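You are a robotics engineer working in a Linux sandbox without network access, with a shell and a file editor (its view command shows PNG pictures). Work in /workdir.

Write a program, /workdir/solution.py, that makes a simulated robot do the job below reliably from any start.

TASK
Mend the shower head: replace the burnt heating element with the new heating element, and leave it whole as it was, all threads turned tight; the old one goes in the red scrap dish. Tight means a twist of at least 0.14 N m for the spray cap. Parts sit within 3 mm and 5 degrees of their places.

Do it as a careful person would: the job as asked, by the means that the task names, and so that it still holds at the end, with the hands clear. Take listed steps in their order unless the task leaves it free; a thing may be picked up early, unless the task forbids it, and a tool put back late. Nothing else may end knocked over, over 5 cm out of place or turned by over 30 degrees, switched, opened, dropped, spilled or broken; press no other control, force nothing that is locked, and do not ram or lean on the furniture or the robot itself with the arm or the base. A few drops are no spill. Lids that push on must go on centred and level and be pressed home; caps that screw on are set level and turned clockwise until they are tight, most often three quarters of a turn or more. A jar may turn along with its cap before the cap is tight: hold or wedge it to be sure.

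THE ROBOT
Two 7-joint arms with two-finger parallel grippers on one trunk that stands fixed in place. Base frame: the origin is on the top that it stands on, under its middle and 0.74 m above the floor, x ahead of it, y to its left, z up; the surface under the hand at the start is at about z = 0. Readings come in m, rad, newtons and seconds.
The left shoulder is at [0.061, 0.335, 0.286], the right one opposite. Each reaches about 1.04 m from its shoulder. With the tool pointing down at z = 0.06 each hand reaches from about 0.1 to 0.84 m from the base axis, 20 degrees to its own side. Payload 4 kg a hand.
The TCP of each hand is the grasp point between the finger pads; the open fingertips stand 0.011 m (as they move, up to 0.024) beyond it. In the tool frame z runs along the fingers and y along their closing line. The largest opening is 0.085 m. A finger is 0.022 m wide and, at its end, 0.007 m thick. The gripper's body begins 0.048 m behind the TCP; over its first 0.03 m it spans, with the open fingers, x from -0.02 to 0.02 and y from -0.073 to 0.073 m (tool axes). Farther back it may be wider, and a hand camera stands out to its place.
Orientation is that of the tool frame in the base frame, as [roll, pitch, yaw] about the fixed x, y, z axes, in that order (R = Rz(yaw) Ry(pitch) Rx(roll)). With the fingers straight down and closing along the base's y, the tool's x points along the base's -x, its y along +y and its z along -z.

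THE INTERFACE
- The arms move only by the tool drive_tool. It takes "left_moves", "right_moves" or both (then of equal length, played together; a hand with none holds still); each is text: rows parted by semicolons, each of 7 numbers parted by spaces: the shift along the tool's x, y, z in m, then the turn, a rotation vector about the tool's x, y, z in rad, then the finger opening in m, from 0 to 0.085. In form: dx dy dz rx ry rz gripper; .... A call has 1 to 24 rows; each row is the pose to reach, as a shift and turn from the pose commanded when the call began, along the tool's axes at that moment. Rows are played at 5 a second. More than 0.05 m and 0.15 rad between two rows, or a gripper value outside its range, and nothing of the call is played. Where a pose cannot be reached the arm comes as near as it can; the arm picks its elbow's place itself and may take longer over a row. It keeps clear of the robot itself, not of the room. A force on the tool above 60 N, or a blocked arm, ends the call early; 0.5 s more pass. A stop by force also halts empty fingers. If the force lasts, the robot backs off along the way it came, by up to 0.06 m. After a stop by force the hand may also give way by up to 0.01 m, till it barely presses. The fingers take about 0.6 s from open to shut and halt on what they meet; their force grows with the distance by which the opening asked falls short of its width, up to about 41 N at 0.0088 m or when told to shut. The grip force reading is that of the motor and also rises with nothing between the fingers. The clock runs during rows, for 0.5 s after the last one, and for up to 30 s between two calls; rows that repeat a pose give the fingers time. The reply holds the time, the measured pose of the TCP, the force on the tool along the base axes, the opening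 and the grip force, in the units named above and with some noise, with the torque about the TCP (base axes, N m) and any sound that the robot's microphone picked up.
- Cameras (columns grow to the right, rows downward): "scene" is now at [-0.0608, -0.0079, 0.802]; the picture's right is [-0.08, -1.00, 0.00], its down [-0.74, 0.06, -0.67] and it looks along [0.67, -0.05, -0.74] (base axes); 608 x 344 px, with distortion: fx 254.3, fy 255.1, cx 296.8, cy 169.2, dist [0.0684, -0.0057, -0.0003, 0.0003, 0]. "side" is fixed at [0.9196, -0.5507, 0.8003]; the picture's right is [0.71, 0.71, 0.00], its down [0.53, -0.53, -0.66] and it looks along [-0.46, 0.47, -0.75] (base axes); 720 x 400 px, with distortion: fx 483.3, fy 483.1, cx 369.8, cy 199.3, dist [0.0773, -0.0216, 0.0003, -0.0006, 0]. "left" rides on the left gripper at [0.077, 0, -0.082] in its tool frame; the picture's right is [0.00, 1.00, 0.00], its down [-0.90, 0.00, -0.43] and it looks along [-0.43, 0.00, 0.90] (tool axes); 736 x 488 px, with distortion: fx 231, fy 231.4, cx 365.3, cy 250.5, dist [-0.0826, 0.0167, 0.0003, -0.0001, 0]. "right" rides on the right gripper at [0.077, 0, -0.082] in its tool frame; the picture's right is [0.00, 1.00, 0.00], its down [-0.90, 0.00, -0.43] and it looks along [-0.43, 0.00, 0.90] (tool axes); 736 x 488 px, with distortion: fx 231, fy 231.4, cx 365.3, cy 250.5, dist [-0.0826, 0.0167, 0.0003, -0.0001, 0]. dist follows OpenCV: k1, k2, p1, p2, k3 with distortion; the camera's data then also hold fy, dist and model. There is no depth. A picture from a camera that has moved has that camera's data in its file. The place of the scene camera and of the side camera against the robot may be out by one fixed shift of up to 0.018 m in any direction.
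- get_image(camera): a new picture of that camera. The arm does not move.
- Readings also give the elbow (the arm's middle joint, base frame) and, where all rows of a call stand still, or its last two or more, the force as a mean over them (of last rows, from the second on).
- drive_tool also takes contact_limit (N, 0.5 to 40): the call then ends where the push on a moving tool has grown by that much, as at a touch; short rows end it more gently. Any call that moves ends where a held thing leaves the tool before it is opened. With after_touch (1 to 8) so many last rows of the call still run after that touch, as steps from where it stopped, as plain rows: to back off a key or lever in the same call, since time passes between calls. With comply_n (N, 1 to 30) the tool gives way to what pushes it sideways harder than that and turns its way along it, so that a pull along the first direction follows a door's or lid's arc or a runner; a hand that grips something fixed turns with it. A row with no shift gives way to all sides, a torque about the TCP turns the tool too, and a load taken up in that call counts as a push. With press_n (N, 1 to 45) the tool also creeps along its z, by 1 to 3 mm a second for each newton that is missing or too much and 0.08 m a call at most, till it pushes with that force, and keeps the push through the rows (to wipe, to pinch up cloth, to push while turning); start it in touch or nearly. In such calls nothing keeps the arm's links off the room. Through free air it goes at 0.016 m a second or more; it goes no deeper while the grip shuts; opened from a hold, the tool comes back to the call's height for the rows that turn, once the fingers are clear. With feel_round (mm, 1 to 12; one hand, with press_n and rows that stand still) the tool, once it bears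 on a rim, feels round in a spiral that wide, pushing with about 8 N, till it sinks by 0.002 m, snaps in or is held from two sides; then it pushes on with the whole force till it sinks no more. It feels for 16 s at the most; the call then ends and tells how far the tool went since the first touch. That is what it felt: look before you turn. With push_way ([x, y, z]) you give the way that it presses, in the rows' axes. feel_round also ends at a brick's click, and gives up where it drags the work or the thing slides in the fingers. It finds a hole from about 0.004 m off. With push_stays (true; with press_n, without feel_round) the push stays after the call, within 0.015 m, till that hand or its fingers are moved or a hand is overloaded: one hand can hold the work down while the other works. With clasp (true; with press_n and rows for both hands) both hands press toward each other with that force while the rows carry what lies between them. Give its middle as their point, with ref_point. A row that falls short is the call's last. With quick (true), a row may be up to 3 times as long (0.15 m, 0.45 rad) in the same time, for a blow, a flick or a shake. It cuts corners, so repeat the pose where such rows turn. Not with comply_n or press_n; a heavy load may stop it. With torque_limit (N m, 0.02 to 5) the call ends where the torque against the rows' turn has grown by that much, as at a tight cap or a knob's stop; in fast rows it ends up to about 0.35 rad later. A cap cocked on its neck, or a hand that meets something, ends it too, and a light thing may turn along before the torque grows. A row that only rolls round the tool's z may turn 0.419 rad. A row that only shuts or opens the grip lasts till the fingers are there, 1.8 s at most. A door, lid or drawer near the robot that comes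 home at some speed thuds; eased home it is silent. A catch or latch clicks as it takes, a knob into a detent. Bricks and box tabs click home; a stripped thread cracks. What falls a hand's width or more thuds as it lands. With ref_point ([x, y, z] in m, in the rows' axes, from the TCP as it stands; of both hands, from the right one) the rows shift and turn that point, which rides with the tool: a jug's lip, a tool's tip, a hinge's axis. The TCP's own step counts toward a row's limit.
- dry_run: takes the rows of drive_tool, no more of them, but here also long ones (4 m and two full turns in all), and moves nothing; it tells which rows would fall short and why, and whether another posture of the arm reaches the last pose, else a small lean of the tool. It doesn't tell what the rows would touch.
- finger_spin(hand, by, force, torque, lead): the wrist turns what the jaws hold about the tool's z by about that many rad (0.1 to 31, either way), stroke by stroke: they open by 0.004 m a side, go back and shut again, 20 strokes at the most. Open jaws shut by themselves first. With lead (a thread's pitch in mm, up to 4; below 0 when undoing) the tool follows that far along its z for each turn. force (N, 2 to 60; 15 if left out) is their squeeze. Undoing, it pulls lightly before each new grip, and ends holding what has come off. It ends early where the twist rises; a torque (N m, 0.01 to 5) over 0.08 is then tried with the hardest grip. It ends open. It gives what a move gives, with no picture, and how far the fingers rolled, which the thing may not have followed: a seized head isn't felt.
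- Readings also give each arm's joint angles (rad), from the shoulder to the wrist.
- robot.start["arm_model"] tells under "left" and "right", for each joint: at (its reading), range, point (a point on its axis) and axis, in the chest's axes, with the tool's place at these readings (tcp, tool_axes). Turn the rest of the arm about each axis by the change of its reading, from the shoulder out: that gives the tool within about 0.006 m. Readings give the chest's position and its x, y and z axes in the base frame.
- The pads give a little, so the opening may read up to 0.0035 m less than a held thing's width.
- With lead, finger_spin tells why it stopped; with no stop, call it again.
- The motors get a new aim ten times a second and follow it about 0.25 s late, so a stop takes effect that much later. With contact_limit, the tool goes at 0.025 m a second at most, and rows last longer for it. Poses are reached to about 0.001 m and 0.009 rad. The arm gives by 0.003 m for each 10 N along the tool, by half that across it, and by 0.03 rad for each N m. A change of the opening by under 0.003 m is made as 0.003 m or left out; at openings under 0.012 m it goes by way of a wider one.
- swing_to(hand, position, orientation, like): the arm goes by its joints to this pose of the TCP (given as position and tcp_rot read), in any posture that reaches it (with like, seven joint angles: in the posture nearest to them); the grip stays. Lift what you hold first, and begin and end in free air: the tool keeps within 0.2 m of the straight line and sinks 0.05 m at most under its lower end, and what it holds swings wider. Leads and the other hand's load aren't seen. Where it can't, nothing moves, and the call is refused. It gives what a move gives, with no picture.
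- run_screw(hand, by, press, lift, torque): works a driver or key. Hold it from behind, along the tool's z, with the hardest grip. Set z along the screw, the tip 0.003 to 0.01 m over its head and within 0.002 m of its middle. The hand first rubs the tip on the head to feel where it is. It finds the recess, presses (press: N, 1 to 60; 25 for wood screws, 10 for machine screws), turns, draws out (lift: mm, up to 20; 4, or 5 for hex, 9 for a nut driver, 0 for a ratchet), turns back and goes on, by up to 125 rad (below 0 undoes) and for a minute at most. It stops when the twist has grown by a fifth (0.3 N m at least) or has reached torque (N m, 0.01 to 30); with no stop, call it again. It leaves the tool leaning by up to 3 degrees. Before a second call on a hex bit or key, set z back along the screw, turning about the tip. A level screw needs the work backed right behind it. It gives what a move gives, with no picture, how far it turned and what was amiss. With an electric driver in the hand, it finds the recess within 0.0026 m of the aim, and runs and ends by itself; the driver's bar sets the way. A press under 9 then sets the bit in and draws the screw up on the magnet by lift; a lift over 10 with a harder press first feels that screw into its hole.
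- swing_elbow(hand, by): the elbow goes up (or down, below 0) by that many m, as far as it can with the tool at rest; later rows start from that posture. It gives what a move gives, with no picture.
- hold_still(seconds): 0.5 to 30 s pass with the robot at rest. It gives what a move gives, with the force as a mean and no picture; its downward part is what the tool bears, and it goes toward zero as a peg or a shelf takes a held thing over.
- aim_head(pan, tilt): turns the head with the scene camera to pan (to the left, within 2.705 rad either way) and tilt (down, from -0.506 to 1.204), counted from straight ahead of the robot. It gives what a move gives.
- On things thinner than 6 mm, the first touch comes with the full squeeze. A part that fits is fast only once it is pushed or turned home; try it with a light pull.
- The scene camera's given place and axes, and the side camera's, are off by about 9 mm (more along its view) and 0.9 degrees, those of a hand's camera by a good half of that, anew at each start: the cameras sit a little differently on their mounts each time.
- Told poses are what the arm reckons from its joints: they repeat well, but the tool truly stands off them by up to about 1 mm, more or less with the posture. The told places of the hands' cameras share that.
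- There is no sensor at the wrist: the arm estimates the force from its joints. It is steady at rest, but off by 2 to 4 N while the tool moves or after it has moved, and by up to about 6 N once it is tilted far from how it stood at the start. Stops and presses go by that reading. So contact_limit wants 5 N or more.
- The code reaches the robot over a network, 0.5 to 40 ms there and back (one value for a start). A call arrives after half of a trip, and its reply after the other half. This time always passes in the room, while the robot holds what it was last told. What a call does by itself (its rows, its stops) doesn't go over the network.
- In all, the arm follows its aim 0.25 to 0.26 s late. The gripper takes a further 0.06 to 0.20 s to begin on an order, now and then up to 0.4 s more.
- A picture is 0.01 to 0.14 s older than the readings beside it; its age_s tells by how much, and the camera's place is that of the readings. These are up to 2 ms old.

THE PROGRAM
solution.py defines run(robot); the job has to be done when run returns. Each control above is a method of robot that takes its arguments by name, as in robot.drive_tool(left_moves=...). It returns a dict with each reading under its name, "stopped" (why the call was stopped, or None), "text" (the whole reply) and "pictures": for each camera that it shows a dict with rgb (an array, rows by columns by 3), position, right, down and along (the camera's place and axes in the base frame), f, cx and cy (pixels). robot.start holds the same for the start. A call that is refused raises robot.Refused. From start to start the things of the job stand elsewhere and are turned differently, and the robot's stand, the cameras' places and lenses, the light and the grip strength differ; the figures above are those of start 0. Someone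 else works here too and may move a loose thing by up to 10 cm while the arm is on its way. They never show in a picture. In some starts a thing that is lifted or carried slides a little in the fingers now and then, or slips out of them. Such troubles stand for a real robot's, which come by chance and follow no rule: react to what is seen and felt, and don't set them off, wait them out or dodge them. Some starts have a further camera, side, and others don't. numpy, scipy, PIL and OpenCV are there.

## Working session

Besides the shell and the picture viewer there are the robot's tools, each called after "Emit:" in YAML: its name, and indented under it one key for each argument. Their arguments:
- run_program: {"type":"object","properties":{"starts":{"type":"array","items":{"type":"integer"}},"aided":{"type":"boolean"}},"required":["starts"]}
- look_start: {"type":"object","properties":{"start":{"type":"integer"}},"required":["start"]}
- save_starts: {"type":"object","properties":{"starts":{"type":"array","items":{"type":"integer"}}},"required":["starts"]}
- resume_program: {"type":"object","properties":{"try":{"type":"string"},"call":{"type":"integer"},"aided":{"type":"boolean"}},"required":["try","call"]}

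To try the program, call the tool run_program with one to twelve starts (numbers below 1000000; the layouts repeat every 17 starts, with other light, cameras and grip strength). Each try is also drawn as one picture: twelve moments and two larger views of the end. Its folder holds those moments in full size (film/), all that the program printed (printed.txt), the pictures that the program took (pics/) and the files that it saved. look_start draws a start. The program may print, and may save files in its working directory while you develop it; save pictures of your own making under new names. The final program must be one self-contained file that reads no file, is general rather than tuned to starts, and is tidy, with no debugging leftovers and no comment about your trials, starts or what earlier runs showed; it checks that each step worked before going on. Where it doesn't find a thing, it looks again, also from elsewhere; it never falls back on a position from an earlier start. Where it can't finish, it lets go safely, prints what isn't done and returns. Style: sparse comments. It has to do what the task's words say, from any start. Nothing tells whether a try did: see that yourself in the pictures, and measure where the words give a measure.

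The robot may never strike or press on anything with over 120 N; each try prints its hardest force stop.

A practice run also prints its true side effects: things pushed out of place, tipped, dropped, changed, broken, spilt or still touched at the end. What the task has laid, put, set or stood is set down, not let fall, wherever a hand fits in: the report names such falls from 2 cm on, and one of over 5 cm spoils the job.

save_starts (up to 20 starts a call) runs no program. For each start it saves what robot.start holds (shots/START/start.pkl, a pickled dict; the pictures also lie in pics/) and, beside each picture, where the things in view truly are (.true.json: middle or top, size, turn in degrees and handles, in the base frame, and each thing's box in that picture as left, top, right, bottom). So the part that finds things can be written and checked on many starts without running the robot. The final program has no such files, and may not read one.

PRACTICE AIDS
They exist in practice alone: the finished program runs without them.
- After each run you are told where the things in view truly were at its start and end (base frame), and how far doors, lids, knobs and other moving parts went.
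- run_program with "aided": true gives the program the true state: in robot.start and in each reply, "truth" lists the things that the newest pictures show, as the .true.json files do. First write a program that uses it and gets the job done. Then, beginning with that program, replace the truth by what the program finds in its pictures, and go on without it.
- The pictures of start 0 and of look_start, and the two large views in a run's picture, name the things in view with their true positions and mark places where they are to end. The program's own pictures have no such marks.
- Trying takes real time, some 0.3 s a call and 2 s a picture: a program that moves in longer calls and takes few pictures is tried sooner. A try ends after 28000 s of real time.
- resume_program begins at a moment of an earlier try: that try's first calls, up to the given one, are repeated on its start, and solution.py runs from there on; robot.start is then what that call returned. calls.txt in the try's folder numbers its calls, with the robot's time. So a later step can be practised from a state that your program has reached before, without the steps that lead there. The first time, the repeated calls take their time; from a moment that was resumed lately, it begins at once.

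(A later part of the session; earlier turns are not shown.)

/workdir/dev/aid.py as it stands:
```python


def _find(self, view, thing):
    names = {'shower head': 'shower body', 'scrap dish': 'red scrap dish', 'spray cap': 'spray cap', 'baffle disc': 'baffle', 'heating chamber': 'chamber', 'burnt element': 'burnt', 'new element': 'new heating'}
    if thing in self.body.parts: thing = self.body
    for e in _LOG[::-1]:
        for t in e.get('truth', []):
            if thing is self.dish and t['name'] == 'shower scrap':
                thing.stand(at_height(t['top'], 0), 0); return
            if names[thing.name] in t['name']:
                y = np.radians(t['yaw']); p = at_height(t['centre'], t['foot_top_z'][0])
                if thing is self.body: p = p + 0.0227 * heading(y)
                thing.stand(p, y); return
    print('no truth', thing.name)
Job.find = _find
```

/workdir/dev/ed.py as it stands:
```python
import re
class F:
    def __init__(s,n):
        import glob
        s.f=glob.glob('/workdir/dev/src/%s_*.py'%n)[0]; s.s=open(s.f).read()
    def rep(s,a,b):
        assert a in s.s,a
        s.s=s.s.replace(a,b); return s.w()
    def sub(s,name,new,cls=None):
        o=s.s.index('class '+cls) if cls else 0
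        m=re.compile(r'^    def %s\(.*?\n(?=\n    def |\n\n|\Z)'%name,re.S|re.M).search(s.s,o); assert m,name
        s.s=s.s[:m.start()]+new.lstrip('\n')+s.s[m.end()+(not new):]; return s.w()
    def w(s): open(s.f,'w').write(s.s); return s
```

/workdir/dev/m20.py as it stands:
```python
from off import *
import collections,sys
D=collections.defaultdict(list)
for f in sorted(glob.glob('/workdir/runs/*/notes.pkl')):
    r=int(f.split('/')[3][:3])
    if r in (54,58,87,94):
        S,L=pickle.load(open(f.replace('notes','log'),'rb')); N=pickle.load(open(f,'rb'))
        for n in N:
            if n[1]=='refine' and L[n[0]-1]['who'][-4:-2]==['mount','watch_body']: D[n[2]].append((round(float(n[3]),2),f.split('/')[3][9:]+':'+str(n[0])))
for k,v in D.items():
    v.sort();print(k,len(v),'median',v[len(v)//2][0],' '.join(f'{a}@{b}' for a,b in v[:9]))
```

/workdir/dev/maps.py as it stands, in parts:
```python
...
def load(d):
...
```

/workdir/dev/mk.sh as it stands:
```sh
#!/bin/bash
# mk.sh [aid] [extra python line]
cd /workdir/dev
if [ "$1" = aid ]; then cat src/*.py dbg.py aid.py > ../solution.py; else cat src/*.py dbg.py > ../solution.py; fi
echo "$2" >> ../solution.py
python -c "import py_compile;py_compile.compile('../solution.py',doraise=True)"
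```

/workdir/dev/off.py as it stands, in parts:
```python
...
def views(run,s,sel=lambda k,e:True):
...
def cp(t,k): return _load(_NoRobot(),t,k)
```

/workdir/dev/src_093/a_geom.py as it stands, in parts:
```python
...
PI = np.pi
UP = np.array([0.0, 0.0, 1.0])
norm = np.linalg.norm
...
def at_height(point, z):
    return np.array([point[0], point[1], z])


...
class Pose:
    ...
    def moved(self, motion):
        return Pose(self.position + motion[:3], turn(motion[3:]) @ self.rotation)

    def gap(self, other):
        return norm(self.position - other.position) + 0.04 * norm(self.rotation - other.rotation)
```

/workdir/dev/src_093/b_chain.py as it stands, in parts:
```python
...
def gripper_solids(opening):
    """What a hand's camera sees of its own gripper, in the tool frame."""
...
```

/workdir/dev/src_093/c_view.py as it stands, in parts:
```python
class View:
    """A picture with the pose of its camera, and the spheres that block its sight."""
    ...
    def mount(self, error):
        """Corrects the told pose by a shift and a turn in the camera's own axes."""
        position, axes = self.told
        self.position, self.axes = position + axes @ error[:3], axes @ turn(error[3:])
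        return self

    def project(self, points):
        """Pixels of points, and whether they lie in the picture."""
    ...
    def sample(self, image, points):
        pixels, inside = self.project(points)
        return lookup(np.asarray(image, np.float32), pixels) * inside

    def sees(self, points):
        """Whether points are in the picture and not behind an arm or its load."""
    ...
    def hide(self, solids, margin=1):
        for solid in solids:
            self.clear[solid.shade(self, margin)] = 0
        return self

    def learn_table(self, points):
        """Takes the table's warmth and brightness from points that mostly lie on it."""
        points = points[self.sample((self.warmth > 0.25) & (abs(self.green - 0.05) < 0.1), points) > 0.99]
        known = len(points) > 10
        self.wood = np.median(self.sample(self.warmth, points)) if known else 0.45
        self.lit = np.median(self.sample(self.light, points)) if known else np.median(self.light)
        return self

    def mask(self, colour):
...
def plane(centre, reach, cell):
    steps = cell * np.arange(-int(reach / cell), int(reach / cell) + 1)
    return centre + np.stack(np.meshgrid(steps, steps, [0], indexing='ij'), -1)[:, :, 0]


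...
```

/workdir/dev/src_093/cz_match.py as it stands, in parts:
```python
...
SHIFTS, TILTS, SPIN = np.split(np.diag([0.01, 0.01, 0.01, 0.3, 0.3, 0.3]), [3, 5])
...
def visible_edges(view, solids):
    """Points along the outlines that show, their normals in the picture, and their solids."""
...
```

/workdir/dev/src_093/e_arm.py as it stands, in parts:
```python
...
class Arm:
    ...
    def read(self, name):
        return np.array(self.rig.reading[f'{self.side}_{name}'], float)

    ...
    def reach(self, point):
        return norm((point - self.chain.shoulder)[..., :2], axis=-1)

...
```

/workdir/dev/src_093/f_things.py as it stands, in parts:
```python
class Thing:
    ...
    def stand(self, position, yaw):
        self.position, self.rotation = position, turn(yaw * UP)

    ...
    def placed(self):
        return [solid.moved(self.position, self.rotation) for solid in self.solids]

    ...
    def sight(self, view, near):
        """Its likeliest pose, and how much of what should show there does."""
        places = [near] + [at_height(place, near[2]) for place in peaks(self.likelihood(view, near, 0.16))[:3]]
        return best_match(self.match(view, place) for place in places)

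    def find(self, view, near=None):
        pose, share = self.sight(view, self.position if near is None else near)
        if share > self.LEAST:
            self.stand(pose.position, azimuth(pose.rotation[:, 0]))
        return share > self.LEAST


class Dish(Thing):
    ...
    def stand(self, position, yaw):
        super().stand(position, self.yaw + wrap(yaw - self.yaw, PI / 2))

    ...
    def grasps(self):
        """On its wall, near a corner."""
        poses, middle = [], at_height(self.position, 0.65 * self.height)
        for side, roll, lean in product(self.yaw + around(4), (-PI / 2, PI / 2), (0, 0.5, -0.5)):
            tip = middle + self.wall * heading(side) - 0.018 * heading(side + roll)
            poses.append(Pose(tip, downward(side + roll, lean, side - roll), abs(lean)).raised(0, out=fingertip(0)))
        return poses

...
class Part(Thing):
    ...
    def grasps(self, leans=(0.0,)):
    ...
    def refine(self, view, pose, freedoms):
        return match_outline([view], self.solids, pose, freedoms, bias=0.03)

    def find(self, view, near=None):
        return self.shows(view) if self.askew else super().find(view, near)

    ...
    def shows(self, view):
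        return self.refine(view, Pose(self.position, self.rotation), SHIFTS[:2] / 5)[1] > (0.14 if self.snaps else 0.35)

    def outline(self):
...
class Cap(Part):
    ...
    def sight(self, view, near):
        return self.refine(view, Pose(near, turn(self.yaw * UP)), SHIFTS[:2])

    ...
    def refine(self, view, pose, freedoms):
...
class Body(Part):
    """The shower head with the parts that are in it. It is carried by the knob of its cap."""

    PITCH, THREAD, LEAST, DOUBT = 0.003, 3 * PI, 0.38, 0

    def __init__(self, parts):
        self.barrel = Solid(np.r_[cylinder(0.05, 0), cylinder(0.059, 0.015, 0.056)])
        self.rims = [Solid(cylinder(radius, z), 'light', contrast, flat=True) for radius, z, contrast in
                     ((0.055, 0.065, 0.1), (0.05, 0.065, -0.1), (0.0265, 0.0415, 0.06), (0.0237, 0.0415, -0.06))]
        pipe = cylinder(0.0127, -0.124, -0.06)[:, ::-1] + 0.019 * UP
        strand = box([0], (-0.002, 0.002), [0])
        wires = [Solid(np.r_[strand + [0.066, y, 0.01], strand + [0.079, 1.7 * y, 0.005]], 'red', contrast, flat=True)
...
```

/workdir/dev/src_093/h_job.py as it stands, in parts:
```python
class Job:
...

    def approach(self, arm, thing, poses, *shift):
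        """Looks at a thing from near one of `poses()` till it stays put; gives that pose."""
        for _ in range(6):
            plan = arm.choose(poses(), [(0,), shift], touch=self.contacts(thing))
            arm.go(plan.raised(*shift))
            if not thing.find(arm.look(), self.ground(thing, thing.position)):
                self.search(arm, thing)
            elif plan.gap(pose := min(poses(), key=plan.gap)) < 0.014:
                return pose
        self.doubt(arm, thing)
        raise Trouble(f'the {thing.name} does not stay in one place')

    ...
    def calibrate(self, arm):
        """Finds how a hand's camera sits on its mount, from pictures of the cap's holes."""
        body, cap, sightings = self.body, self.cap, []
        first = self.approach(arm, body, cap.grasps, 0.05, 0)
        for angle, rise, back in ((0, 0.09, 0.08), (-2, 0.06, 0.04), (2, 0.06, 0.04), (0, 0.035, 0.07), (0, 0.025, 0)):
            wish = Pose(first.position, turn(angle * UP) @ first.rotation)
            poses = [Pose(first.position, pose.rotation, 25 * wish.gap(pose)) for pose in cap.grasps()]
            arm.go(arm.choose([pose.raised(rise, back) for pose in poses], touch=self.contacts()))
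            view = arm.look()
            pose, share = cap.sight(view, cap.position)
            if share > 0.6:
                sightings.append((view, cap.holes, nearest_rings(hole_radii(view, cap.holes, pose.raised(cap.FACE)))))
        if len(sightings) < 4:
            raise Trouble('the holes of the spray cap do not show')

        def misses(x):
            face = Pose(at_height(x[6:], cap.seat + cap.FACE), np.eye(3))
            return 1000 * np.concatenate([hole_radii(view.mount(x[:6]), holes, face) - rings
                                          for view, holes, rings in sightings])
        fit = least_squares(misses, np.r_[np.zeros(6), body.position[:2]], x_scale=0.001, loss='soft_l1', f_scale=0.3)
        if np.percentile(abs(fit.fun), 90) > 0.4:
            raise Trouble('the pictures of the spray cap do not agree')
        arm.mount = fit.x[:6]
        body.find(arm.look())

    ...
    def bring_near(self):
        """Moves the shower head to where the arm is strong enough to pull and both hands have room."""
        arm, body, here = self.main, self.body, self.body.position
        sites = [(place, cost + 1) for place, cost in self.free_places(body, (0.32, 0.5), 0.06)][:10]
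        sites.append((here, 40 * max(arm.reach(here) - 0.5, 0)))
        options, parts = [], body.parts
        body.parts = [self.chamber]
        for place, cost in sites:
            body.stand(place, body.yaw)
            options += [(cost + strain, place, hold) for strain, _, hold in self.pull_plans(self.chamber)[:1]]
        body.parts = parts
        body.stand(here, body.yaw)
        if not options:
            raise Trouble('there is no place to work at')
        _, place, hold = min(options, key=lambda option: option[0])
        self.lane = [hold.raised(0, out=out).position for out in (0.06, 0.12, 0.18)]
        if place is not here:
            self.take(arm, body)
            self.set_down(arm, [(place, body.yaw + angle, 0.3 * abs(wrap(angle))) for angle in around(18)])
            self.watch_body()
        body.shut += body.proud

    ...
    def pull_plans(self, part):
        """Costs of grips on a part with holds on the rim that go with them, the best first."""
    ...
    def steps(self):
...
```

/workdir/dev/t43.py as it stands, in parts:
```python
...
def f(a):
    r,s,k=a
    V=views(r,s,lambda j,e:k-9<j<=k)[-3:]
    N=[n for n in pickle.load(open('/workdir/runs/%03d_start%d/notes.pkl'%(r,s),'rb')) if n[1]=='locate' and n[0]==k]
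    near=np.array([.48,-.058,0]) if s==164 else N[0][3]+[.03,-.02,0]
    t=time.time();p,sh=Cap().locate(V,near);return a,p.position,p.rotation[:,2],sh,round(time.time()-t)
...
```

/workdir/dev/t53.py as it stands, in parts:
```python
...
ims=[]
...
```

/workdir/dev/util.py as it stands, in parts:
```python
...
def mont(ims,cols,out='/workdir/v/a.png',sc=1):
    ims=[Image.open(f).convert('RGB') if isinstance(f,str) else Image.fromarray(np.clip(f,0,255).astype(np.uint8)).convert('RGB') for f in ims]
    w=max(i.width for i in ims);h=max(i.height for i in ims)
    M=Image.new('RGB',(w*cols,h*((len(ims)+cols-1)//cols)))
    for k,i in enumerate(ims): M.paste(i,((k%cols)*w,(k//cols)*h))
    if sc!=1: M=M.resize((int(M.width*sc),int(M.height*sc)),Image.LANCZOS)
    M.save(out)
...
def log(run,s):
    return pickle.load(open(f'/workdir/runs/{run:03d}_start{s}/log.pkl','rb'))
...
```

```bash
cd /workdir/dev && sed -i 's/if r in (54,58,87,94):/if r>=54 and __import__("os").path.exists(f.replace("notes","log")):/' m20.py && python m20.py; cat > m22.py <<'EOF'
from off import *
J=cp('094_start302',11); body=J.body
C=np.column_stack([[0,1,0],[-0.9026,0,-0.4305],[-0.4305,0,0.9026]]); ims=[]
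for name in ('324','333','337'):
    f=f'/workdir/runs/093_start302/pics/{name}_left.png'
    j=json.load(open(f[:-4]+'.json')); j['rgb']=np.array(Image.open(f).convert('RGB'))
    v=View(j,(np.zeros((0,3)),np.zeros(0))); R=v.axes@C.T; p=v.position-R@[0.077,0,-0.082]
    v.mount(J.main.mount).hide([x.moved(p,R) for x in gripper_solids(0.062)],1).learn_table(plane(at_height(p,0),.2,.02))
    body.stand(at_height(p,0),body.yaw); print(body.sight(v,body.position)[1],body.find(v),body.position-at_height(p,0),[q.name for q in body.parts])
    c=J.chamber
    for fr in (SHIFTS[:2]/5,SHIFTS[:2]/2,SHIFTS/2):
        pose,sh=c.refine(v,Pose(c.position,c.rotation),fr); print('  ',pose.position-c.position,sh)
    cc=v.project(c.position+.03*UP)[0].astype(int); x0,y0=cc-80
    im=cv2.resize(v.rgb[y0:y0+160,x0:x0+160],None,fx=3,fy=3,interpolation=cv2.INTER_CUBIC)
    for pts,_,_ in visible_edges(v,c.placed()):
        for q in v.project(pts)[0]: cv2.circle(im,tuple(((q-[x0,y0]+.5)*3).astype(int).tolist()),1,(255,0,0),-1)
    ims.append(im)
mont(ims,3)
EOF
python m22.py
```

```text
new element 5 median 0.48 0.45@291:306 0.47@290:258 0.48@292:313 0.49@302:265 0.53@297:287
heating chamber 5 median 0.29 0.15@302:298 0.27@292:345 0.29@291:339 0.34@297:339 0.38@290:310
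baffle disc 5 median 0.45 0.4@290:333 0.42@292:369 0.45@297:366 0.46@291:367 0.46@302:326
0.6429698 True [ 0.0033 -0.0008  0.    ] ['new element', 'heating chamber']
   [-0.0005 -0.      0.    ] 0.12502004
   [-0.0027 -0.001   0.    ] 0.16152804
   [0.0002 0.0006 0.0042] 0.2384399
0.5847545 True [ 0.0003 -0.0001  0.    ] ['new element', 'heating chamber']
   [-0.0017  0.0005  0.    ] 0.16256405
   [-0.0026  0.0001  0.    ] 0.18258066
   [-0.0001  0.0005  0.0036] 0.25091612
0.5806353 True [0.0002 0.     0.    ] ['new element', 'heating chamber']
   [-0.0014  0.0006  0.    ] 0.15590924
   [-0.0029 -0.0003  0.    ] 0.18653077
   [0.0001 0.0002 0.0037] 0.252396
```

View /workdir/v/a.png

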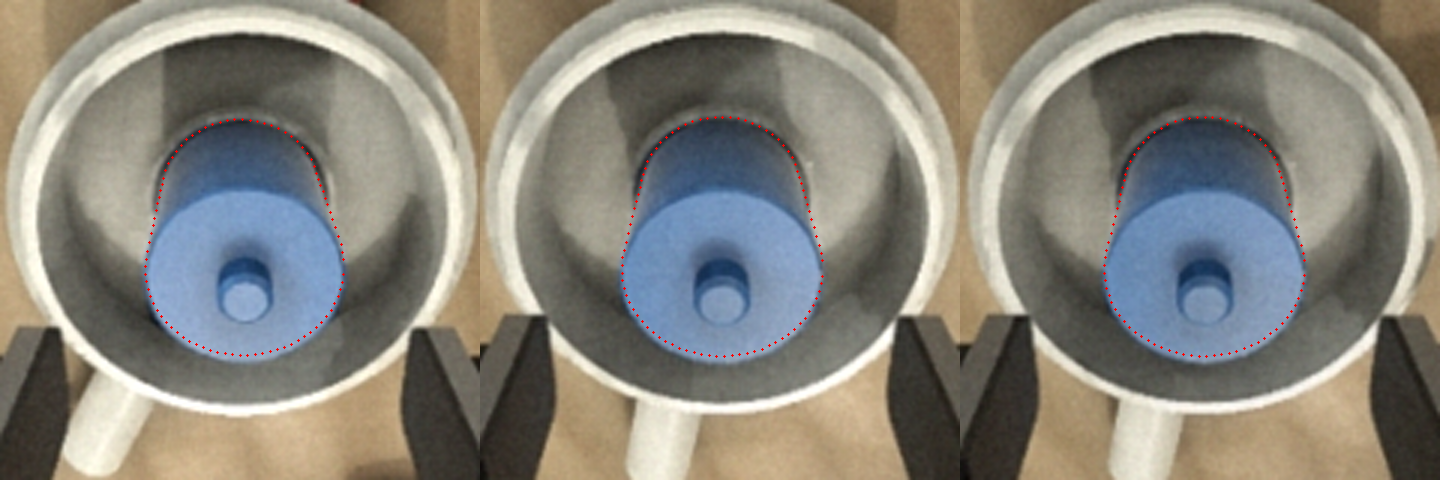

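```bash
cd /workdir/dev && cat > m23.py <<'EOF'
from off import *
for run,s in ((87,290),(87,291),(87,292),(94,297),(94,302)):
    t='%03d_start%d'%(run,s); st=dict(eval(open(f'/workdir/runs/{t}/steps.txt').read()))
    J=cp(t,11); body=J.body; o=[]
    vs=views(run,s,lambda k,e:k in (st[10],st[11]) or st[9]<k<st[10] and e['who'][-4:-2]==['insert','approach'])
    for v,parts in zip(vs[-3:],([],[J.new],[J.new,J.chamber])):
        v.learn_table(plane(body.position,.2,.02)); body.parts=parts; body.find(v); body.parts=[J.new,J.chamber]; body.stand(body.position,body.yaw)
        for c in (J.new,J.chamber):
            a=c.refine(v,Pose(c.position,c.rotation),SHIFTS[:2]/5); b=c.refine(v,Pose(c.position,c.rotation),SHIFTS/4)
            o.append('%s%s %.2f %.2f z%+.1f |'%(c.name[0],'+' if parts[-1:]==[c] else '-',a[1],b[1],1000*(b[0].position-c.position)[2]))
    print(s,*o)
EOF
python m23.py
```

```text
290 n- 0.00 0.00 z+0.0 | h- 0.00 0.06 z+1.1 | n+ 0.47 0.48 z-0.5 | h- 0.00 0.00 z+0.0 | n- 0.00 0.00 z+0.0 | h+ 0.38 0.41 z+2.0 |
291 n- 0.00 0.00 z+0.0 | h- 0.06 0.06 z+0.7 | n+ 0.46 0.47 z-0.8 | h- 0.00 0.00 z+0.0 | n- 0.00 0.00 z+0.0 | h+ 0.28 0.34 z+2.5 |
292 n- 0.00 0.00 z+0.0 | h- 0.06 0.07 z+0.5 | n+ 0.45 0.54 z-1.8 | h- 0.00 0.00 z+0.0 | n- 0.00 0.00 z+0.0 | h+ 0.27 0.34 z+2.1 |
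297 n- 0.00 0.00 z+0.0 | h- 0.06 0.07 z+0.6 | n+ 0.52 0.55 z-1.1 | h- 0.00 0.00 z+0.0 | n- 0.00 0.00 z+0.0 | h+ 0.33 0.36 z+1.4 |
302 n- 0.00 0.00 z+0.0 | h- 0.00 0.06 z+1.4 | n+ 0.49 0.55 z-1.5 | h- 0.00 0.00 z+0.0 | n- 0.00 0.00 z+0.1 | h+ 0.15 0.22 z+2.5 |
```

```bash
cd /workdir/dev && python - <<'EOF'
from ed import *
f=F('f')
f.rep('''        return self.refine(view, Pose(self.position, self.rotation), SHIFTS[:2] / 5)[1] > (0.14 if self.snaps else 0.35)
''','''        freedoms, least = (SHIFTS / 4, 0.13) if self.snaps else (SHIFTS[:2] / 5, 0.35)
        return self.refine(view, Pose(self.position, self.rotation), freedoms)[1] > least
''')
f.rep("0.003, 3 * PI, 0.38, 0","0.003, 3.02 * PI, 0.38, 0")
h=F('h')
h.rep('''        first = self.approach(arm, body, cap.grasps, 0.05, 0)
''','''        aims = partial(cap.grasps, (0, 0.45, -0.45))
        first = self.approach(arm, body, aims, 0.05, 0)
''')
h.rep('''            poses = [Pose(first.position, pose.rotation, 25 * wish.gap(pose)) for pose in cap.grasps()]
''','''            poses = [Pose(first.position, pose.rotation, pose.cost + 25 * wish.gap(pose)) for pose in aims()]
''')
h.rep('''            options += [(cost + strain, place, hold) for strain, _, hold in self.pull_plans(self.chamber)[:1]]
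''','''            cost += 10 * max(0.3 - self.helper.reach(place), 0)
            options += [(cost + strain, place, hold) for strain, _, hold in self.pull_plans(self.chamber)[:1]]
''')
EOF
cat ../runs/094_start304/steps.txt; ./mk.sh x "_RESUME=('094_start304',4)"
```

```text
[(0, 0), (1, 10), (2, 40), (3, 54), (4, 75)]
```

Emit:
resume_program:
  try: "094_start304"
  call: 75

```text
start 304: the program ran to its end; ended at 879 s after 479 calls; force stops 0; side effects: none; picture: runs/097_start304/film.png
truly, at the start (base frame, m): shower body middle [0.25, 0.281, 0.033], turned 103.0 degrees; new heating element middle [0.328, 0.535, 0.026], turned 69.0 degrees; spray cap middle [0.245, 0.303, 0.084], turned 103.0 degrees; shower scrap top [0.212, 0.086, 0.004], turned 83.0 degrees; small green tray middle [0.328, 0.535, 0.006], turned 69.0 degrees; red scrap dish middle [0.212, 0.086, 0.013], turned 83.0 degrees; yellow t-shirt middle [0.138, 0.75, 0.022], its own corners (two of the hem, then the upper outer ends) [[0.189, 0.773, 0.003], [0.134, 0.744, 0.002], [0.106, 0.812, 0.001], [0.182, 0.635, 0.002]], the middle of its top edge [0.093, 0.715, 0.002], 22% lying open
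truly, at the end (base frame, m): shower body middle [0.251, 0.282, 0.033], turned 103.0 degrees; new heating element middle [0.246, 0.304, 0.058], turned 103.0 degrees; spray cap middle [0.246, 0.304, 0.084], turned 111.0 degrees; burnt heating element middle [0.209, 0.084, 0.026], turned -157.0 degrees; shower scrap top [0.212, 0.086, 0.004], turned 83.0 degrees
cpu 33
```

```bash
cd /workdir/dev; ./mk.sh x ""
```

```text
(no output)
```

Emit:
run_program:
  starts: [305,306,307,308,309,310,311,312,313,314,315,316]

```text
start 305: the program ran to its end; ended at 622 s after 397 calls; force stops 0; side effects: none; picture: runs/098_start305/film.png
truly, at the start (base frame, m): shower body middle [0.426, -0.212, 0.033], turned 49.0 degrees; new heating element middle [0.662, -0.285, 0.026], turned -3.0 degrees; spray cap middle [0.441, -0.195, 0.084], turned 49.0 degrees; shower scrap top [0.22, -0.218, 0.004], turned -1.0 degrees; shower leaflet middle [0.468, 0.157, 0.133], turned 4.0 degrees
truly, at the end (base frame, m): shower body middle [0.425, -0.209, 0.033], turned 40.0 degrees; new heating element middle [0.443, -0.195, 0.058], turned 40.0 degrees; spray cap middle [0.443, -0.195, 0.084], turned 40.0 degrees; burnt heating element middle [0.222, -0.218, 0.026], turned -157.0 degrees; shower scrap top [0.22, -0.218, 0.004], turned -1.0 degrees
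truly, parts that move: kitchen light switch slides from 0 (shut) to 4 (open) mm: -0 at the start, -0 to -0 on the way, -0 at the end
The new element is in, the shower head is shut tight and the burnt element is in the dish.
cpu 38

start 306: the program ran to its end; ended at 670 s after 434 calls; force stops 0; side effects: none; picture: runs/098_start306/film.png
truly, at the start (base frame, m): shower body middle [0.615, -0.154, 0.033], turned 38.0 degrees; new heating element middle [0.841, -0.154, 0.026], turned 24.0 degrees; spray cap middle [0.633, -0.14, 0.084], turned 38.0 degrees; shower scrap top [0.431, -0.183, 0.004], turned 6.0 degrees; red scrap dish middle [0.431, -0.183, 0.013], turned 6.0 degrees; shower leaflet middle [0.665, 0.151, 0.133], turned -11.0 degrees
truly, at the end (base frame, m): shower body middle [0.615, -0.153, 0.033], turned 38.0 degrees; new heating element middle [0.633, -0.139, 0.058], turned 38.0 degrees; spray cap middle [0.633, -0.139, 0.084], turned 38.0 degrees; burnt heating element middle [0.43, -0.185, 0.026], turned 67.0 degrees; shower scrap top [0.431, -0.183, 0.004], turned 6.0 degrees
truly, parts that move: kitchen light switch slides from 0 (shut) to 4 (open) mm: -0 at the start, -0 to -0 on the way, -0 at the end
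The new element is in, the shower head is shut tight and the burnt element is in the dish.
cpu 28

start 307: the program ran to its end; ended at 581 s after 382 calls; force stops 0; side effects: none; picture: runs/098_start307/film.png
truly, at the start (base frame, m): shower body middle [0.237, 0.089, 0.033], turned 75.0 degrees; new heating element middle [0.234, 0.324, 0.026], turned 68.0 degrees; spray cap middle [0.243, 0.111, 0.084], turned 75.0 degrees; shower scrap top [0.169, -0.114, 0.004], turned 90.0 degrees; small green tray middle [0.234, 0.324, 0.006], turned 68.0 degrees; red scrap dish middle [0.169, -0.114, 0.013], turned 90.0 degrees
truly, at the end (base frame, m): shower body middle [0.241, 0.098, 0.033], turned 68.0 degrees; new heating element middle [0.249, 0.119, 0.058], turned 68.0 degrees; spray cap middle [0.249, 0.119, 0.084], turned 68.0 degrees; burnt heating element middle [0.171, -0.112, 0.026], turned 67.0 degrees; shower scrap top [0.169, -0.114, 0.004], turned 90.0 degrees
The new element is in, the shower head is shut tight and the burnt element is in the dish.
cpu 22

start 308: the program ran to its end; ended at 610 s after 413 calls; force stops 0; side effects: none; picture: runs/098_start308/film.png
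truly, at the start (base frame, m): shower body middle [0.577, -0.024, 0.033], turned 31.0 degrees; new heating element middle [0.673, 0.204, 0.026], turned 10.0 degrees; spray cap middle [0.596, -0.012, 0.084], turned 31.0 degrees; shower scrap top [0.363, -0.089, 0.004], turned 55.0 degrees; shower leaflet middle [0.308, 0.275, 0.133], turned 32.0 degrees; red scrap dish middle [0.363, -0.089, 0.013], turned 55.0 degrees; small green tray middle [0.673, 0.204, 0.006], turned 10.0 degrees
truly, at the end (base frame, m): shower body middle [0.578, -0.025, 0.033], turned 31.0 degrees; new heating element middle [0.597, -0.013, 0.058], turned 31.0 degrees; spray cap middle [0.597, -0.013, 0.084], turned 36.0 degrees; burnt heating element middle [0.366, -0.089, 0.026], turned 0.0 degrees; shower scrap top [0.364, -0.089, 0.004], turned 55.0 degrees; guava middle [0.062, 0.859, 0.395], turned -45.0 degrees; guava middle [-0.018, 0.811, 0.395], turned -45.0 degrees
truly, parts that move: syrup box flap turns from 0 (shut) to 150 (open) degrees: 4 at the start, 4 to 4 on the way, 4 at the end
The new element is in, the shower head is shut tight and the burnt element is in the dish.
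cpu 28

start 309: the program ran to its end; ended at 460 s after 270 calls; force stops 0; side effects: none; picture: runs/098_start309/film.png
truly, at the start (base frame, m): shower body middle [0.534, -0.041, 0.033], turned 24.0 degrees; new heating element middle [0.663, 0.177, 0.026], turned 49.0 degrees; spray cap middle [0.555, -0.032, 0.084], turned 24.0 degrees; shower scrap top [0.375, -0.134, 0.004], turned 45.0 degrees; shower leaflet middle [0.319, 0.283, 0.133], turned 39.0 degrees; red scrap dish middle [0.375, -0.134, 0.013], turned 45.0 degrees; small green tray middle [0.663, 0.177, 0.006], turned 49.0 degrees
truly, at the end (base frame, m): shower body middle [0.385, 0.02, 0.033], turned 25.0 degrees; baffle disc middle [0.225, -0.075, 0.008], turned 26.0 degrees; new heating element middle [0.555, 0.03, 0.022], turned 49.0 degrees; heating chamber middle [0.406, 0.029, 0.065], turned 25.0 degrees; spray cap middle [0.525, -0.075, 0.028], turned -165.0 degrees; shower scrap top [0.375, -0.134, 0.004], turned 45.0 degrees; guava middle [0.061, 0.859, 0.395], turned -45.0 degrees; guava middle [-0.019, 0.811, 0.395], turned -45.0 degrees; medicine box middle [-0.055, 0.928, 0.404], turned 43.0 degrees; syrup box middle [-0.008, 0.973, 0.409], turned 47.0 degrees
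truly, parts that move: syrup box flap turns from 0 (shut) to 150 (open) degrees: 4 at the start, 4 to 4 on the way, 4 at the end
upper arm leant on something, up to 10 N
   > 250 go/swing/order hardest press of base, trunk or arm so far: 38 N
   > 251 go/swing/order hardest press of base, trunk or arm so far: 38 N
   > 252 go/swing/order hardest press of base, trunk or arm so far: 38 N
   > 253 hold_down/grip/order hardest press of base, trunk or arm so far: 38 N
   > 254 hold_down/grip/order hardest press of base, trunk or arm so far: 38 N
   > 255 go/move/order hardest press of base, trunk or arm so far: 38 N
   > 257 go/swing/order hardest press of base, trunk or arm so far: 38 N
   > 258 go/swing/order hardest press of base, trunk or arm so far: 38 N
   > 259 go/swing/order the left upper arm leant on something, up to 45 N
   > 259 go/swing/order hardest press of base, trunk or arm so far: 38 N
   > 259 go/swing/order stopped (left hand): the arm was blocked (upper arm on something outside); the commanded pose is now the measured one
  T@259 remove/pull/hold_down/go/swing
Trouble: the left arm was stopped on its way.
   > 260 withdraw/grip/order the left upper arm leant on something, up to 25 N
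   > 260 withdraw/grip/order hardest press of base, trunk or arm so far: 38 N
   > 261 withdraw/move/order the left upper arm leant on something, up to 16 N
   > 261 withdraw/move/order hardest press of base, trunk or arm so far: 38 N
   > 262 withdraw/move/order the left upper arm leant on something, up to 17 N
   > 262 withdraw/move/order hardest press of base, trunk or arm so far: 38 N
   > 263 withdraw/grip/order the left upper arm leant on something, up to 16 N
   > 263 withdraw/grip/order hardest press of base, trunk or arm so far: 38 N
   > 264 go/swing/order the left upper arm leant on something, up to 16 N
   > 264 go/swing/order hardest press of base, trunk or arm so far: 38 N
   > 265 go/swing/order hardest press of base, trunk or arm so far: 38 N
   > 266 go/swing/order hardest press of base, trunk or arm so far: 38 N
   > 267 go/swing/order hardest press of base, trunk or arm so far: 38 N
   > 268 go/swing/order hardest press of base, trunk or arm so far: 38 N
   > 269 go/swing/order hardest press of base, trunk or arm so far: 38 N
   > 270 go/swing/order hardest press of base, trunk or arm so far: 38 N
Stopped because the left arm was stopped on its way. Not done: take out the heating chamber; take out the burnt element; put in the new element; put in the heating chamber; put in the baffle disc; put in the spray cap; put the shower head back; tidy up; clear the hands
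cpu 20

start 310: the program ran to its end; ended at 695 s after 452 calls; force stops 0; side effects: none; picture: runs/098_start310/film.png
truly, at the start (base frame, m): shower body middle [0.611, -0.252, 0.033], turned -39.0 degrees; new heating element middle [0.872, -0.235, 0.026], turned 29.0 degrees; spray cap middle [0.629, -0.266, 0.084], turned -39.0 degrees; shower scrap top [0.428, -0.21, 0.004], turned 8.0 degrees; shower leaflet middle [0.672, 0.142, 0.133], turned -8.0 degrees; red scrap dish middle [0.428, -0.21, 0.013], turned 8.0 degrees
truly, at the end (base frame, m): shower body middle [0.612, -0.252, 0.033], turned -39.0 degrees; new heating element middle [0.63, -0.266, 0.058], turned -39.0 degrees; spray cap middle [0.63, -0.266, 0.084], turned -36.0 degrees; burnt heating element middle [0.429, -0.211, 0.026], turned -45.0 degrees; shower scrap top [0.428, -0.21, 0.004], turned 8.0 degrees
truly, parts that move: kitchen light switch slides from 0 (shut) to 4 (open) mm: -0 at the start, -0 to -0 on the way, -0 at the end
   > 337 unload/bear_down/order stopped in row 3 (right hand): the held thing left the tool; the commanded pose is now the measured one
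The new element is in, the shower head is shut tight and the burnt element is in the dish.
cpu 30

start 311: the program ran to its end; ended at 642 s after 436 calls; force stops 0; side effects: none; picture: runs/098_start311/film.png
truly, at the start (base frame, m): shower body middle [0.539, -0.006, 0.033], turned 37.0 degrees; new heating element middle [0.694, 0.209, 0.026], turned 47.0 degrees; spray cap middle [0.557, 0.008, 0.084], turned 37.0 degrees; shower scrap top [0.354, -0.084, 0.004], turned 54.0 degrees; shower leaflet middle [0.328, 0.284, 0.133], turned 46.0 degrees; red scrap dish middle [0.354, -0.084, 0.013], turned 54.0 degrees; small green tray middle [0.694, 0.209, 0.006], turned 47.0 degrees
truly, at the end (base frame, m): shower body middle [0.539, -0.006, 0.033], turned 37.0 degrees; new heating element middle [0.557, 0.008, 0.058], turned 37.0 degrees; spray cap middle [0.557, 0.008, 0.084], turned 39.0 degrees; burnt heating element middle [0.357, -0.084, 0.026], turned 0.0 degrees; shower scrap top [0.354, -0.084, 0.004], turned 54.0 degrees; guava middle [0.061, 0.859, 0.395], turned -45.0 degrees; guava middle [-0.019, 0.811, 0.395], turned -45.0 degrees; medicine box middle [-0.055, 0.928, 0.404], turned 43.0 degrees; syrup box middle [-0.008, 0.973, 0.409], turned 47.0 degrees
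truly, parts that move: syrup box flap turns from 0 (shut) to 150 (open) degrees: 4 at the start, 4 to 4 on the way, 4 at the end
The new element is in, the shower head is shut tight and the burnt element is in the dish.
cpu 27

start 312: the program ran to its end; ended at 690 s after 452 calls; force stops 0; side effects: none; picture: runs/098_start312/film.png
truly, at the start (base frame, m): shower body middle [0.639, -0.152, 0.033], turned -9.0 degrees; new heating element middle [0.88, -0.184, 0.026], turned 11.0 degrees; spray cap middle [0.661, -0.156, 0.084], turned -9.0 degrees; shower scrap top [0.446, -0.186, 0.004], turned -6.0 degrees; shower leaflet middle [0.682, 0.169, 0.133], turned 8.0 degrees; red scrap dish middle [0.446, -0.186, 0.013], turned -6.0 degrees
truly, at the end (base frame, m): shower body middle [0.64, -0.153, 0.033], turned -9.0 degrees; new heating element middle [0.662, -0.156, 0.058], turned -9.0 degrees; spray cap middle [0.662, -0.156, 0.084], turned -8.0 degrees; burnt heating element middle [0.448, -0.185, 0.026], turned 45.0 degrees; shower scrap top [0.446, -0.186, 0.004], turned -6.0 degrees
truly, parts that move: kitchen light switch slides from 0 (shut) to 4 (open) mm: -0 at the start, -0 to -0 on the way, -0 at the end
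The new element is in, the shower head is shut tight and the burnt element is in the dish.
cpu 29

start 313: the program ran to its end; ended at 695 s after 443 calls; force stops 0; side effects: none; picture: runs/098_start313/film.png
truly, at the start (base frame, m): shower body middle [0.325, 0.27, 0.033], turned 123.0 degrees; new heating element middle [0.203, 0.498, 0.026], turned 64.0 degrees; spray cap middle [0.312, 0.289, 0.084], turned 123.0 degrees; shower scrap top [0.207, 0.074, 0.004], turned 93.0 degrees; red scrap dish middle [0.207, 0.074, 0.013], turned 93.0 degrees; small green tray middle [0.203, 0.498, 0.006], turned 64.0 degrees; yellow t-shirt middle [0.138, 0.75, 0.022], its own corners (two of the hem, then the upper outer ends) [[0.189, 0.773, 0.003], [0.134, 0.744, 0.002], [0.106, 0.812, 0.001], [0.182, 0.635, 0.002]], the middle of its top edge [0.093, 0.715, 0.002], 22% lying open
truly, at the end (base frame, m): shower body middle [0.325, 0.271, 0.033], turned 123.0 degrees; new heating element middle [0.313, 0.29, 0.058], turned 123.0 degrees; spray cap middle [0.313, 0.29, 0.084], turned 121.0 degrees; burnt heating element middle [0.206, 0.075, 0.026], turned 135.0 degrees; shower scrap top [0.207, 0.074, 0.004], turned 93.0 degrees
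The new element is in, the shower head is shut tight and the burnt element is in the dish.
cpu 29

start 314: the program ran to its end; ended at 670 s after 438 calls; force stops 0; side effects: none; picture: runs/098_start314/film.png
truly, at the start (base frame, m): shower body middle [0.616, -0.266, 0.033], turned -40.0 degrees; new heating element middle [0.829, -0.216, 0.026], turned 9.0 degrees; spray cap middle [0.634, -0.281, 0.084], turned -40.0 degrees; shower scrap top [0.426, -0.194, 0.004], turned 4.0 degrees; shower leaflet middle [0.654, 0.193, 0.133], turned 18.0 degrees; red scrap dish middle [0.426, -0.194, 0.013], turned 4.0 degrees
truly, at the end (base frame, m): shower body middle [0.617, -0.266, 0.033], turned -41.0 degrees; new heating element middle [0.634, -0.281, 0.058], turned -41.0 degrees; spray cap middle [0.634, -0.281, 0.084], turned -38.0 degrees; burnt heating element middle [0.426, -0.196, 0.026], turned 67.0 degrees; shower scrap top [0.426, -0.194, 0.004], turned 4.0 degrees
truly, parts that move: kitchen light switch slides from 0 (shut) to 4 (open) mm: -0 at the start, -0 to -0 on the way, -0 at the end
The new element is in, the shower head is shut tight and the burnt element is in the dish.
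cpu 29

start 315: the program ran to its end; ended at 663 s after 438 calls; force stops 0; side effects: none; picture: runs/098_start315/film.png
truly, at the start (base frame, m): shower body middle [0.663, -0.21, 0.033], turned 1.0 degrees; new heating element middle [0.879, -0.189, 0.026], turned -7.0 degrees; spray cap middle [0.685, -0.21, 0.084], turned 1.0 degrees; shower scrap top [0.427, -0.2, 0.004], turned 3.0 degrees; shower leaflet middle [0.661, 0.126, 0.133], turned -10.0 degrees; red scrap dish middle [0.427, -0.2, 0.013], turned 3.0 degrees
truly, at the end (base frame, m): shower body middle [0.663, -0.21, 0.033], turned 0.0 degrees; new heating element middle [0.686, -0.21, 0.058], turned 0.0 degrees; spray cap middle [0.686, -0.21, 0.084], turned 6.0 degrees; burnt heating element middle [0.425, -0.202, 0.026], turned 45.0 degrees; shower scrap top [0.427, -0.2, 0.004], turned 3.0 degrees
truly, parts that move: kitchen light switch slides from 0 (shut) to 4 (open) mm: -0 at the start, -0 to -0 on the way, -0 at the end
   > 336 unload/bear_down/order stopped in row 4 (right hand): the held thing left the tool; the commanded pose is now the measured one
The new element is in, the shower head is shut tight and the burnt element is in the dish.
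cpu 27

start 316: the program ran to its end; ended at 600 s after 392 calls; force stops 0; side effects: none; picture: runs/098_start316/film.png
truly, at the start (base frame, m): shower body middle [0.318, -0.266, 0.033], turned -31.0 degrees; new heating element middle [0.558, -0.183, 0.026], turned -34.0 degrees; spray cap middle [0.338, -0.278, 0.084], turned -31.0 degrees; shower scrap top [0.124, -0.164, 0.004], turned 18.0 degrees; shower leaflet middle [0.356, 0.159, 0.133], turned 16.0 degrees; small green tray middle [0.558, -0.183, 0.006], turned -34.0 degrees
truly, at the end (base frame, m): shower body middle [0.32, -0.264, 0.033], turned -30.0 degrees; new heating element middle [0.34, -0.276, 0.058], turned -30.0 degrees; spray cap middle [0.34, -0.276, 0.084], turned -32.0 degrees; burnt heating element middle [0.125, -0.161, 0.026], turned -113.0 degrees; shower scrap top [0.124, -0.164, 0.004], turned 18.0 degrees; guava middle [0.511, 0.736, 0.395], turned -90.0 degrees
truly, parts that move: kitchen light switch slides from 0 (shut) to 4 (open) mm: -0 at the start, -0 to -0 on the way, -0 at the end; syrup box flap turns from 0 (shut) to 150 (open) degrees: 4 at the start, 4 to 4 on the way, 4 at the end
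   > 306 unload/bear_down/order stopped in row 4 (right hand): the held thing left the tool; the commanded pose is now the measured one
The new element is in, the shower head is shut tight and the burnt element is in the dish.
cpu 25
```

```bash
cd /workdir/dev; grep -E "T@|stopped" ../runs/098_start309/printed.txt | cut -c1-120 | head -14; cat > m24.py <<'EOF'
from off import *
J=cp('098_start309',7); a=J.rig.arms[0]
print('ledge',len(a.ledge), a.chain.shoulder)
for t in ('087_start292','087_start291','098_start308','098_start309','098_start311','094_start302'):
    b=cp(t,2).rig.arms[0]; d=norm((b.ledge-b.chain.shoulder)[:,:2],axis=1) if len(b.ledge) else np.array([9]); print(t,b.chain.shoulder,len(b.ledge),d.min(),b.ledge[d.argmin()] if len(b.ledge) else '')
S,L=log(98,309)
for k,e in enumerate(L,1):
    if e.get('stopped') and 'blocked' in e['stopped']: print(k,np.array(L[k-2]['left_joint angles'])[:4],np.array(e['left_joint angles'])[:4],np.array(e['args']['like'])[:4])
ims=[]
for run,s in ((98,309),(87,292)):
  b=cp('%03d_start%d'%(run,s),2).rig.arms[0]
  for v in views(run,s,lambda k,e:k<20 and 'left' in e['pictures'])[:2]:
    im=v.rgb.copy()
    if len(b.ledge):
      for q in v.project(b.ledge)[0]: cv2.circle(im,tuple(q.astype(int).tolist()),1,(0,255,255),-1)
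    ims.append(im)
mont(ims,2)
EOF
python m24.py
```

```text
   > 189 go/swing/order stopped (left hand): the arm was blocked (upper arm on something outside); the commanded pose is
  T@189 remove/pull/hold_down/go/swing
Trouble: the left arm was stopped on its way.
   > 203 go/swing/order stopped (left hand): the arm was blocked (upper arm on something outside); the commanded pose is
  T@203 remove/pull/hold_down/go/swing
Trouble: the left arm was stopped on its way.
   > 217 go/swing/order stopped (left hand): the arm was blocked (upper arm on something outside); the commanded pose is
  T@217 remove/pull/hold_down/go/swing
Trouble: the left arm was stopped on its way.
   > 231 go/swing/order stopped (left hand): the arm was blocked (upper arm on something outside); the commanded pose is
  T@231 remove/pull/hold_down/go/swing
Trouble: the left arm was stopped on its way.
   > 245 go/swing/order stopped (left hand): the arm was blocked (upper arm on something outside); the commanded pose is
  T@245 remove/pull/hold_down/go/swing
ledge 0 [0.0599 0.3299 0.286 ]
087_start292 [0.06   0.3301 0.2857] 119 0.09013878188659974 [0.11   0.4051 0.3257]
087_start291 [0.0598 0.3301 0.2857] 152 0.08602325267042628 [0.1098 0.4001 0.3257]
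098_start308 [0.06   0.33   0.2858] 290 0.0917877987534291 [0.105  0.41   0.3258]
098_start309 [0.0599 0.3299 0.286 ] 0 9 
098_start311 [0.0598 0.3299 0.2858] 288 0.08276472678623426 [0.0948 0.4049 0.3258]
094_start302 [0.06   0.3301 0.2858] 301 0.09013878188659974 [0.11   0.4051 0.3258]
189 [-0.649  0.358  0.145  1.136] [-0.522  0.504  0.133  1.208] [-0.3352  0.7471  0.0837  1.3176]
203 [-0.67   0.354  0.112  1.138] [-0.539  0.506  0.096  1.208] [-0.3472  0.7463  0.0687  1.3224]
217 [-0.677  0.361  0.101  1.131] [-0.543  0.508  0.103  1.211] [-0.3474  0.7466  0.0687  1.3214]
231 [-0.674  0.358  0.108  1.134] [-0.545  0.508  0.093  1.208] [-0.3472  0.7465  0.0687  1.3218]
245 [-0.661  0.358  0.124  1.134] [-0.541  0.506  0.098  1.206] [-0.3472  0.7462  0.0687  1.3227]
259 [-0.654  0.347  0.155  1.141] [-0.529  0.504  0.126  1.213] [-0.3426  0.7422  0.085   1.324 ]
```

View /workdir/v/a.png

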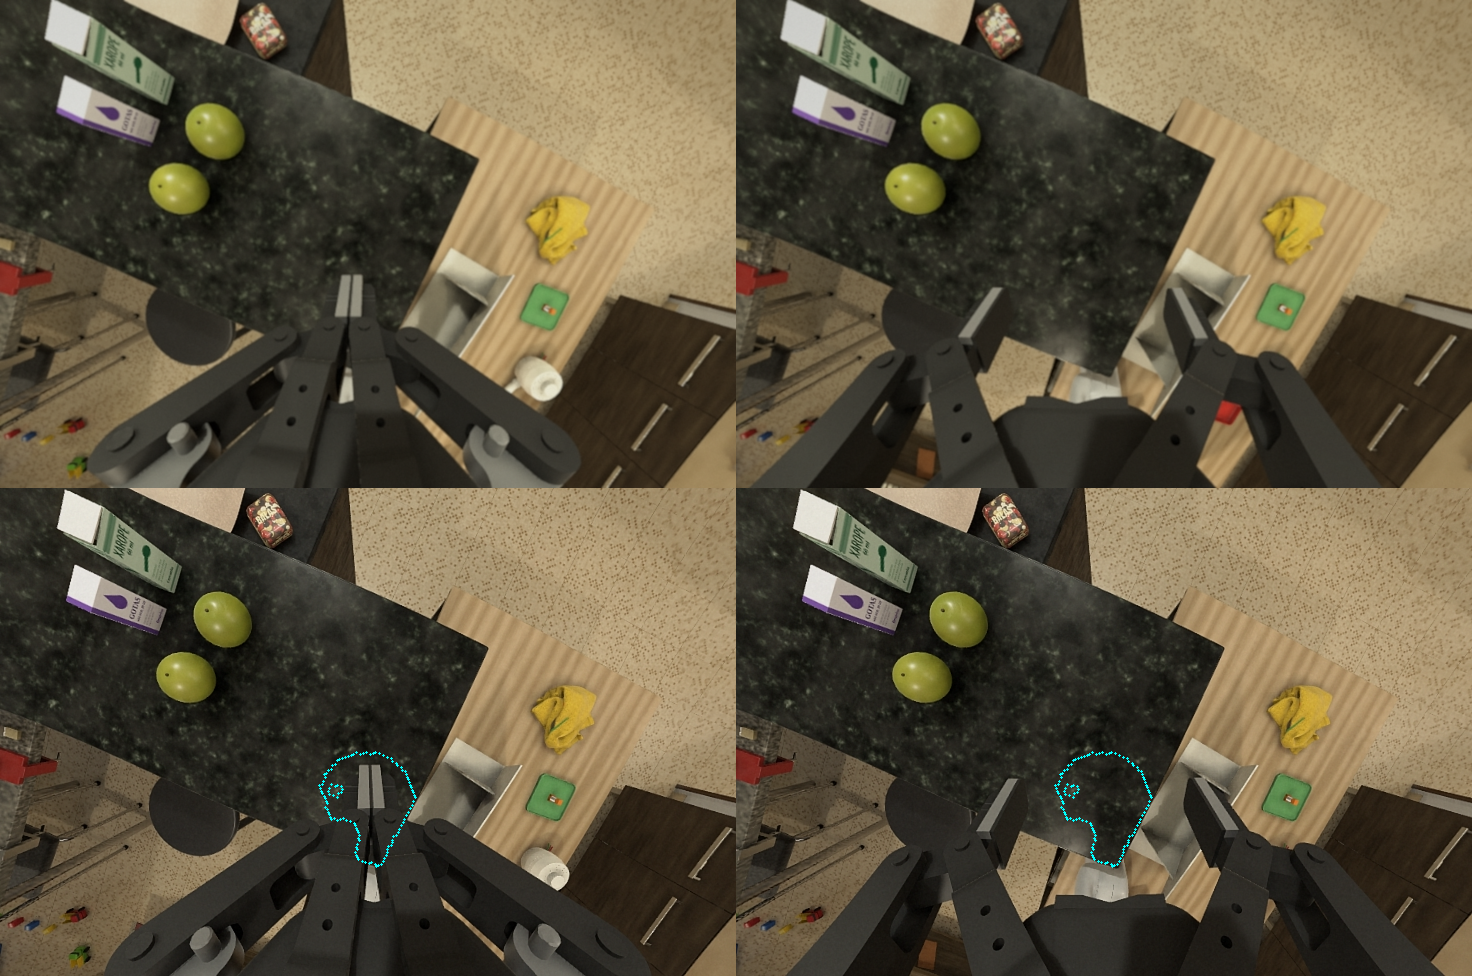

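```bash
cd /workdir/dev && cat > m25.py <<'EOF'
from off import *
ims=[]
for run,s in ((98,309),(87,292),(87,291),(98,308)):
  sh=cp('%03d_start%d'%(run,s),2).rig.arms[0].chain.shoulder
  grid=plane(sh+.04*UP,.3,.005)
  for v in views(run,s,lambda k,e:k<20 and 'left' in e['pictures'])[:2]:
    v.learn_table(plane(np.array([.2,0,0]),.2,.02))
    bar=np.array([[.15,.55,.326],[.2,.6,.326],[.1,.6,.326]])
    print(s,'wood %.2f lit %.2f'%(v.wood,v.lit),'bar',v.sample(v.warmth,bar),v.sample(v.light,bar),'median',np.percentile(v.light[v.clear>0],[50,75]))
    ims+= [np.dstack([v.sample(v.rgb[...,i],grid) for i in range(3)])[::-1,::-1], 255*np.dstack([v.sees(grid),v.sample(v.mask('black'),grid),0*grid[...,0]])[::-1,::-1]]
mont(ims,8,sc=1.5)
EOF
python m25.py
```

```text
309 wood 0.34 lit 3.83 bar [0.165  0.2155 0.2047] [3.9473 3.9024 4.0018] median [4.4338 5.0043]
309 wood 0.33 lit 4.01 bar [0.2278 0.2231 0.2256] [3.6341 3.8797 4.0036] median [4.4098 4.9876]
292 wood 0.29 lit 3.43 bar [0.1368 0.219  0.2262] [4.6549 3.5373 3.6088] median [4.2958 4.9325]
292 wood 0.47 lit 4.60 bar [0.2248 0.2072 0.2145] [3.5718 3.511  3.5772] median [4.31   4.9427]
291 wood 0.45 lit 4.22 bar [-0.0152  0.0321  0.037 ] [3.9301 3.6694 3.769 ] median [4.4403 5.0173]
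291 wood 0.37 lit 4.83 bar [0.0443 0.0194 0.0287] [3.5135 3.5666 3.7209] median [4.3496 4.9409]
308 wood 0.37 lit 4.69 bar [0.0121 0.0283 0.0698] [4.2801 3.5153 3.6891] median [4.1142 4.7757]
308 wood 0.41 lit 4.53 bar [0.048  0.0674 0.0606] [3.2624 3.3489 3.5337] median [4.05   4.6649]
```

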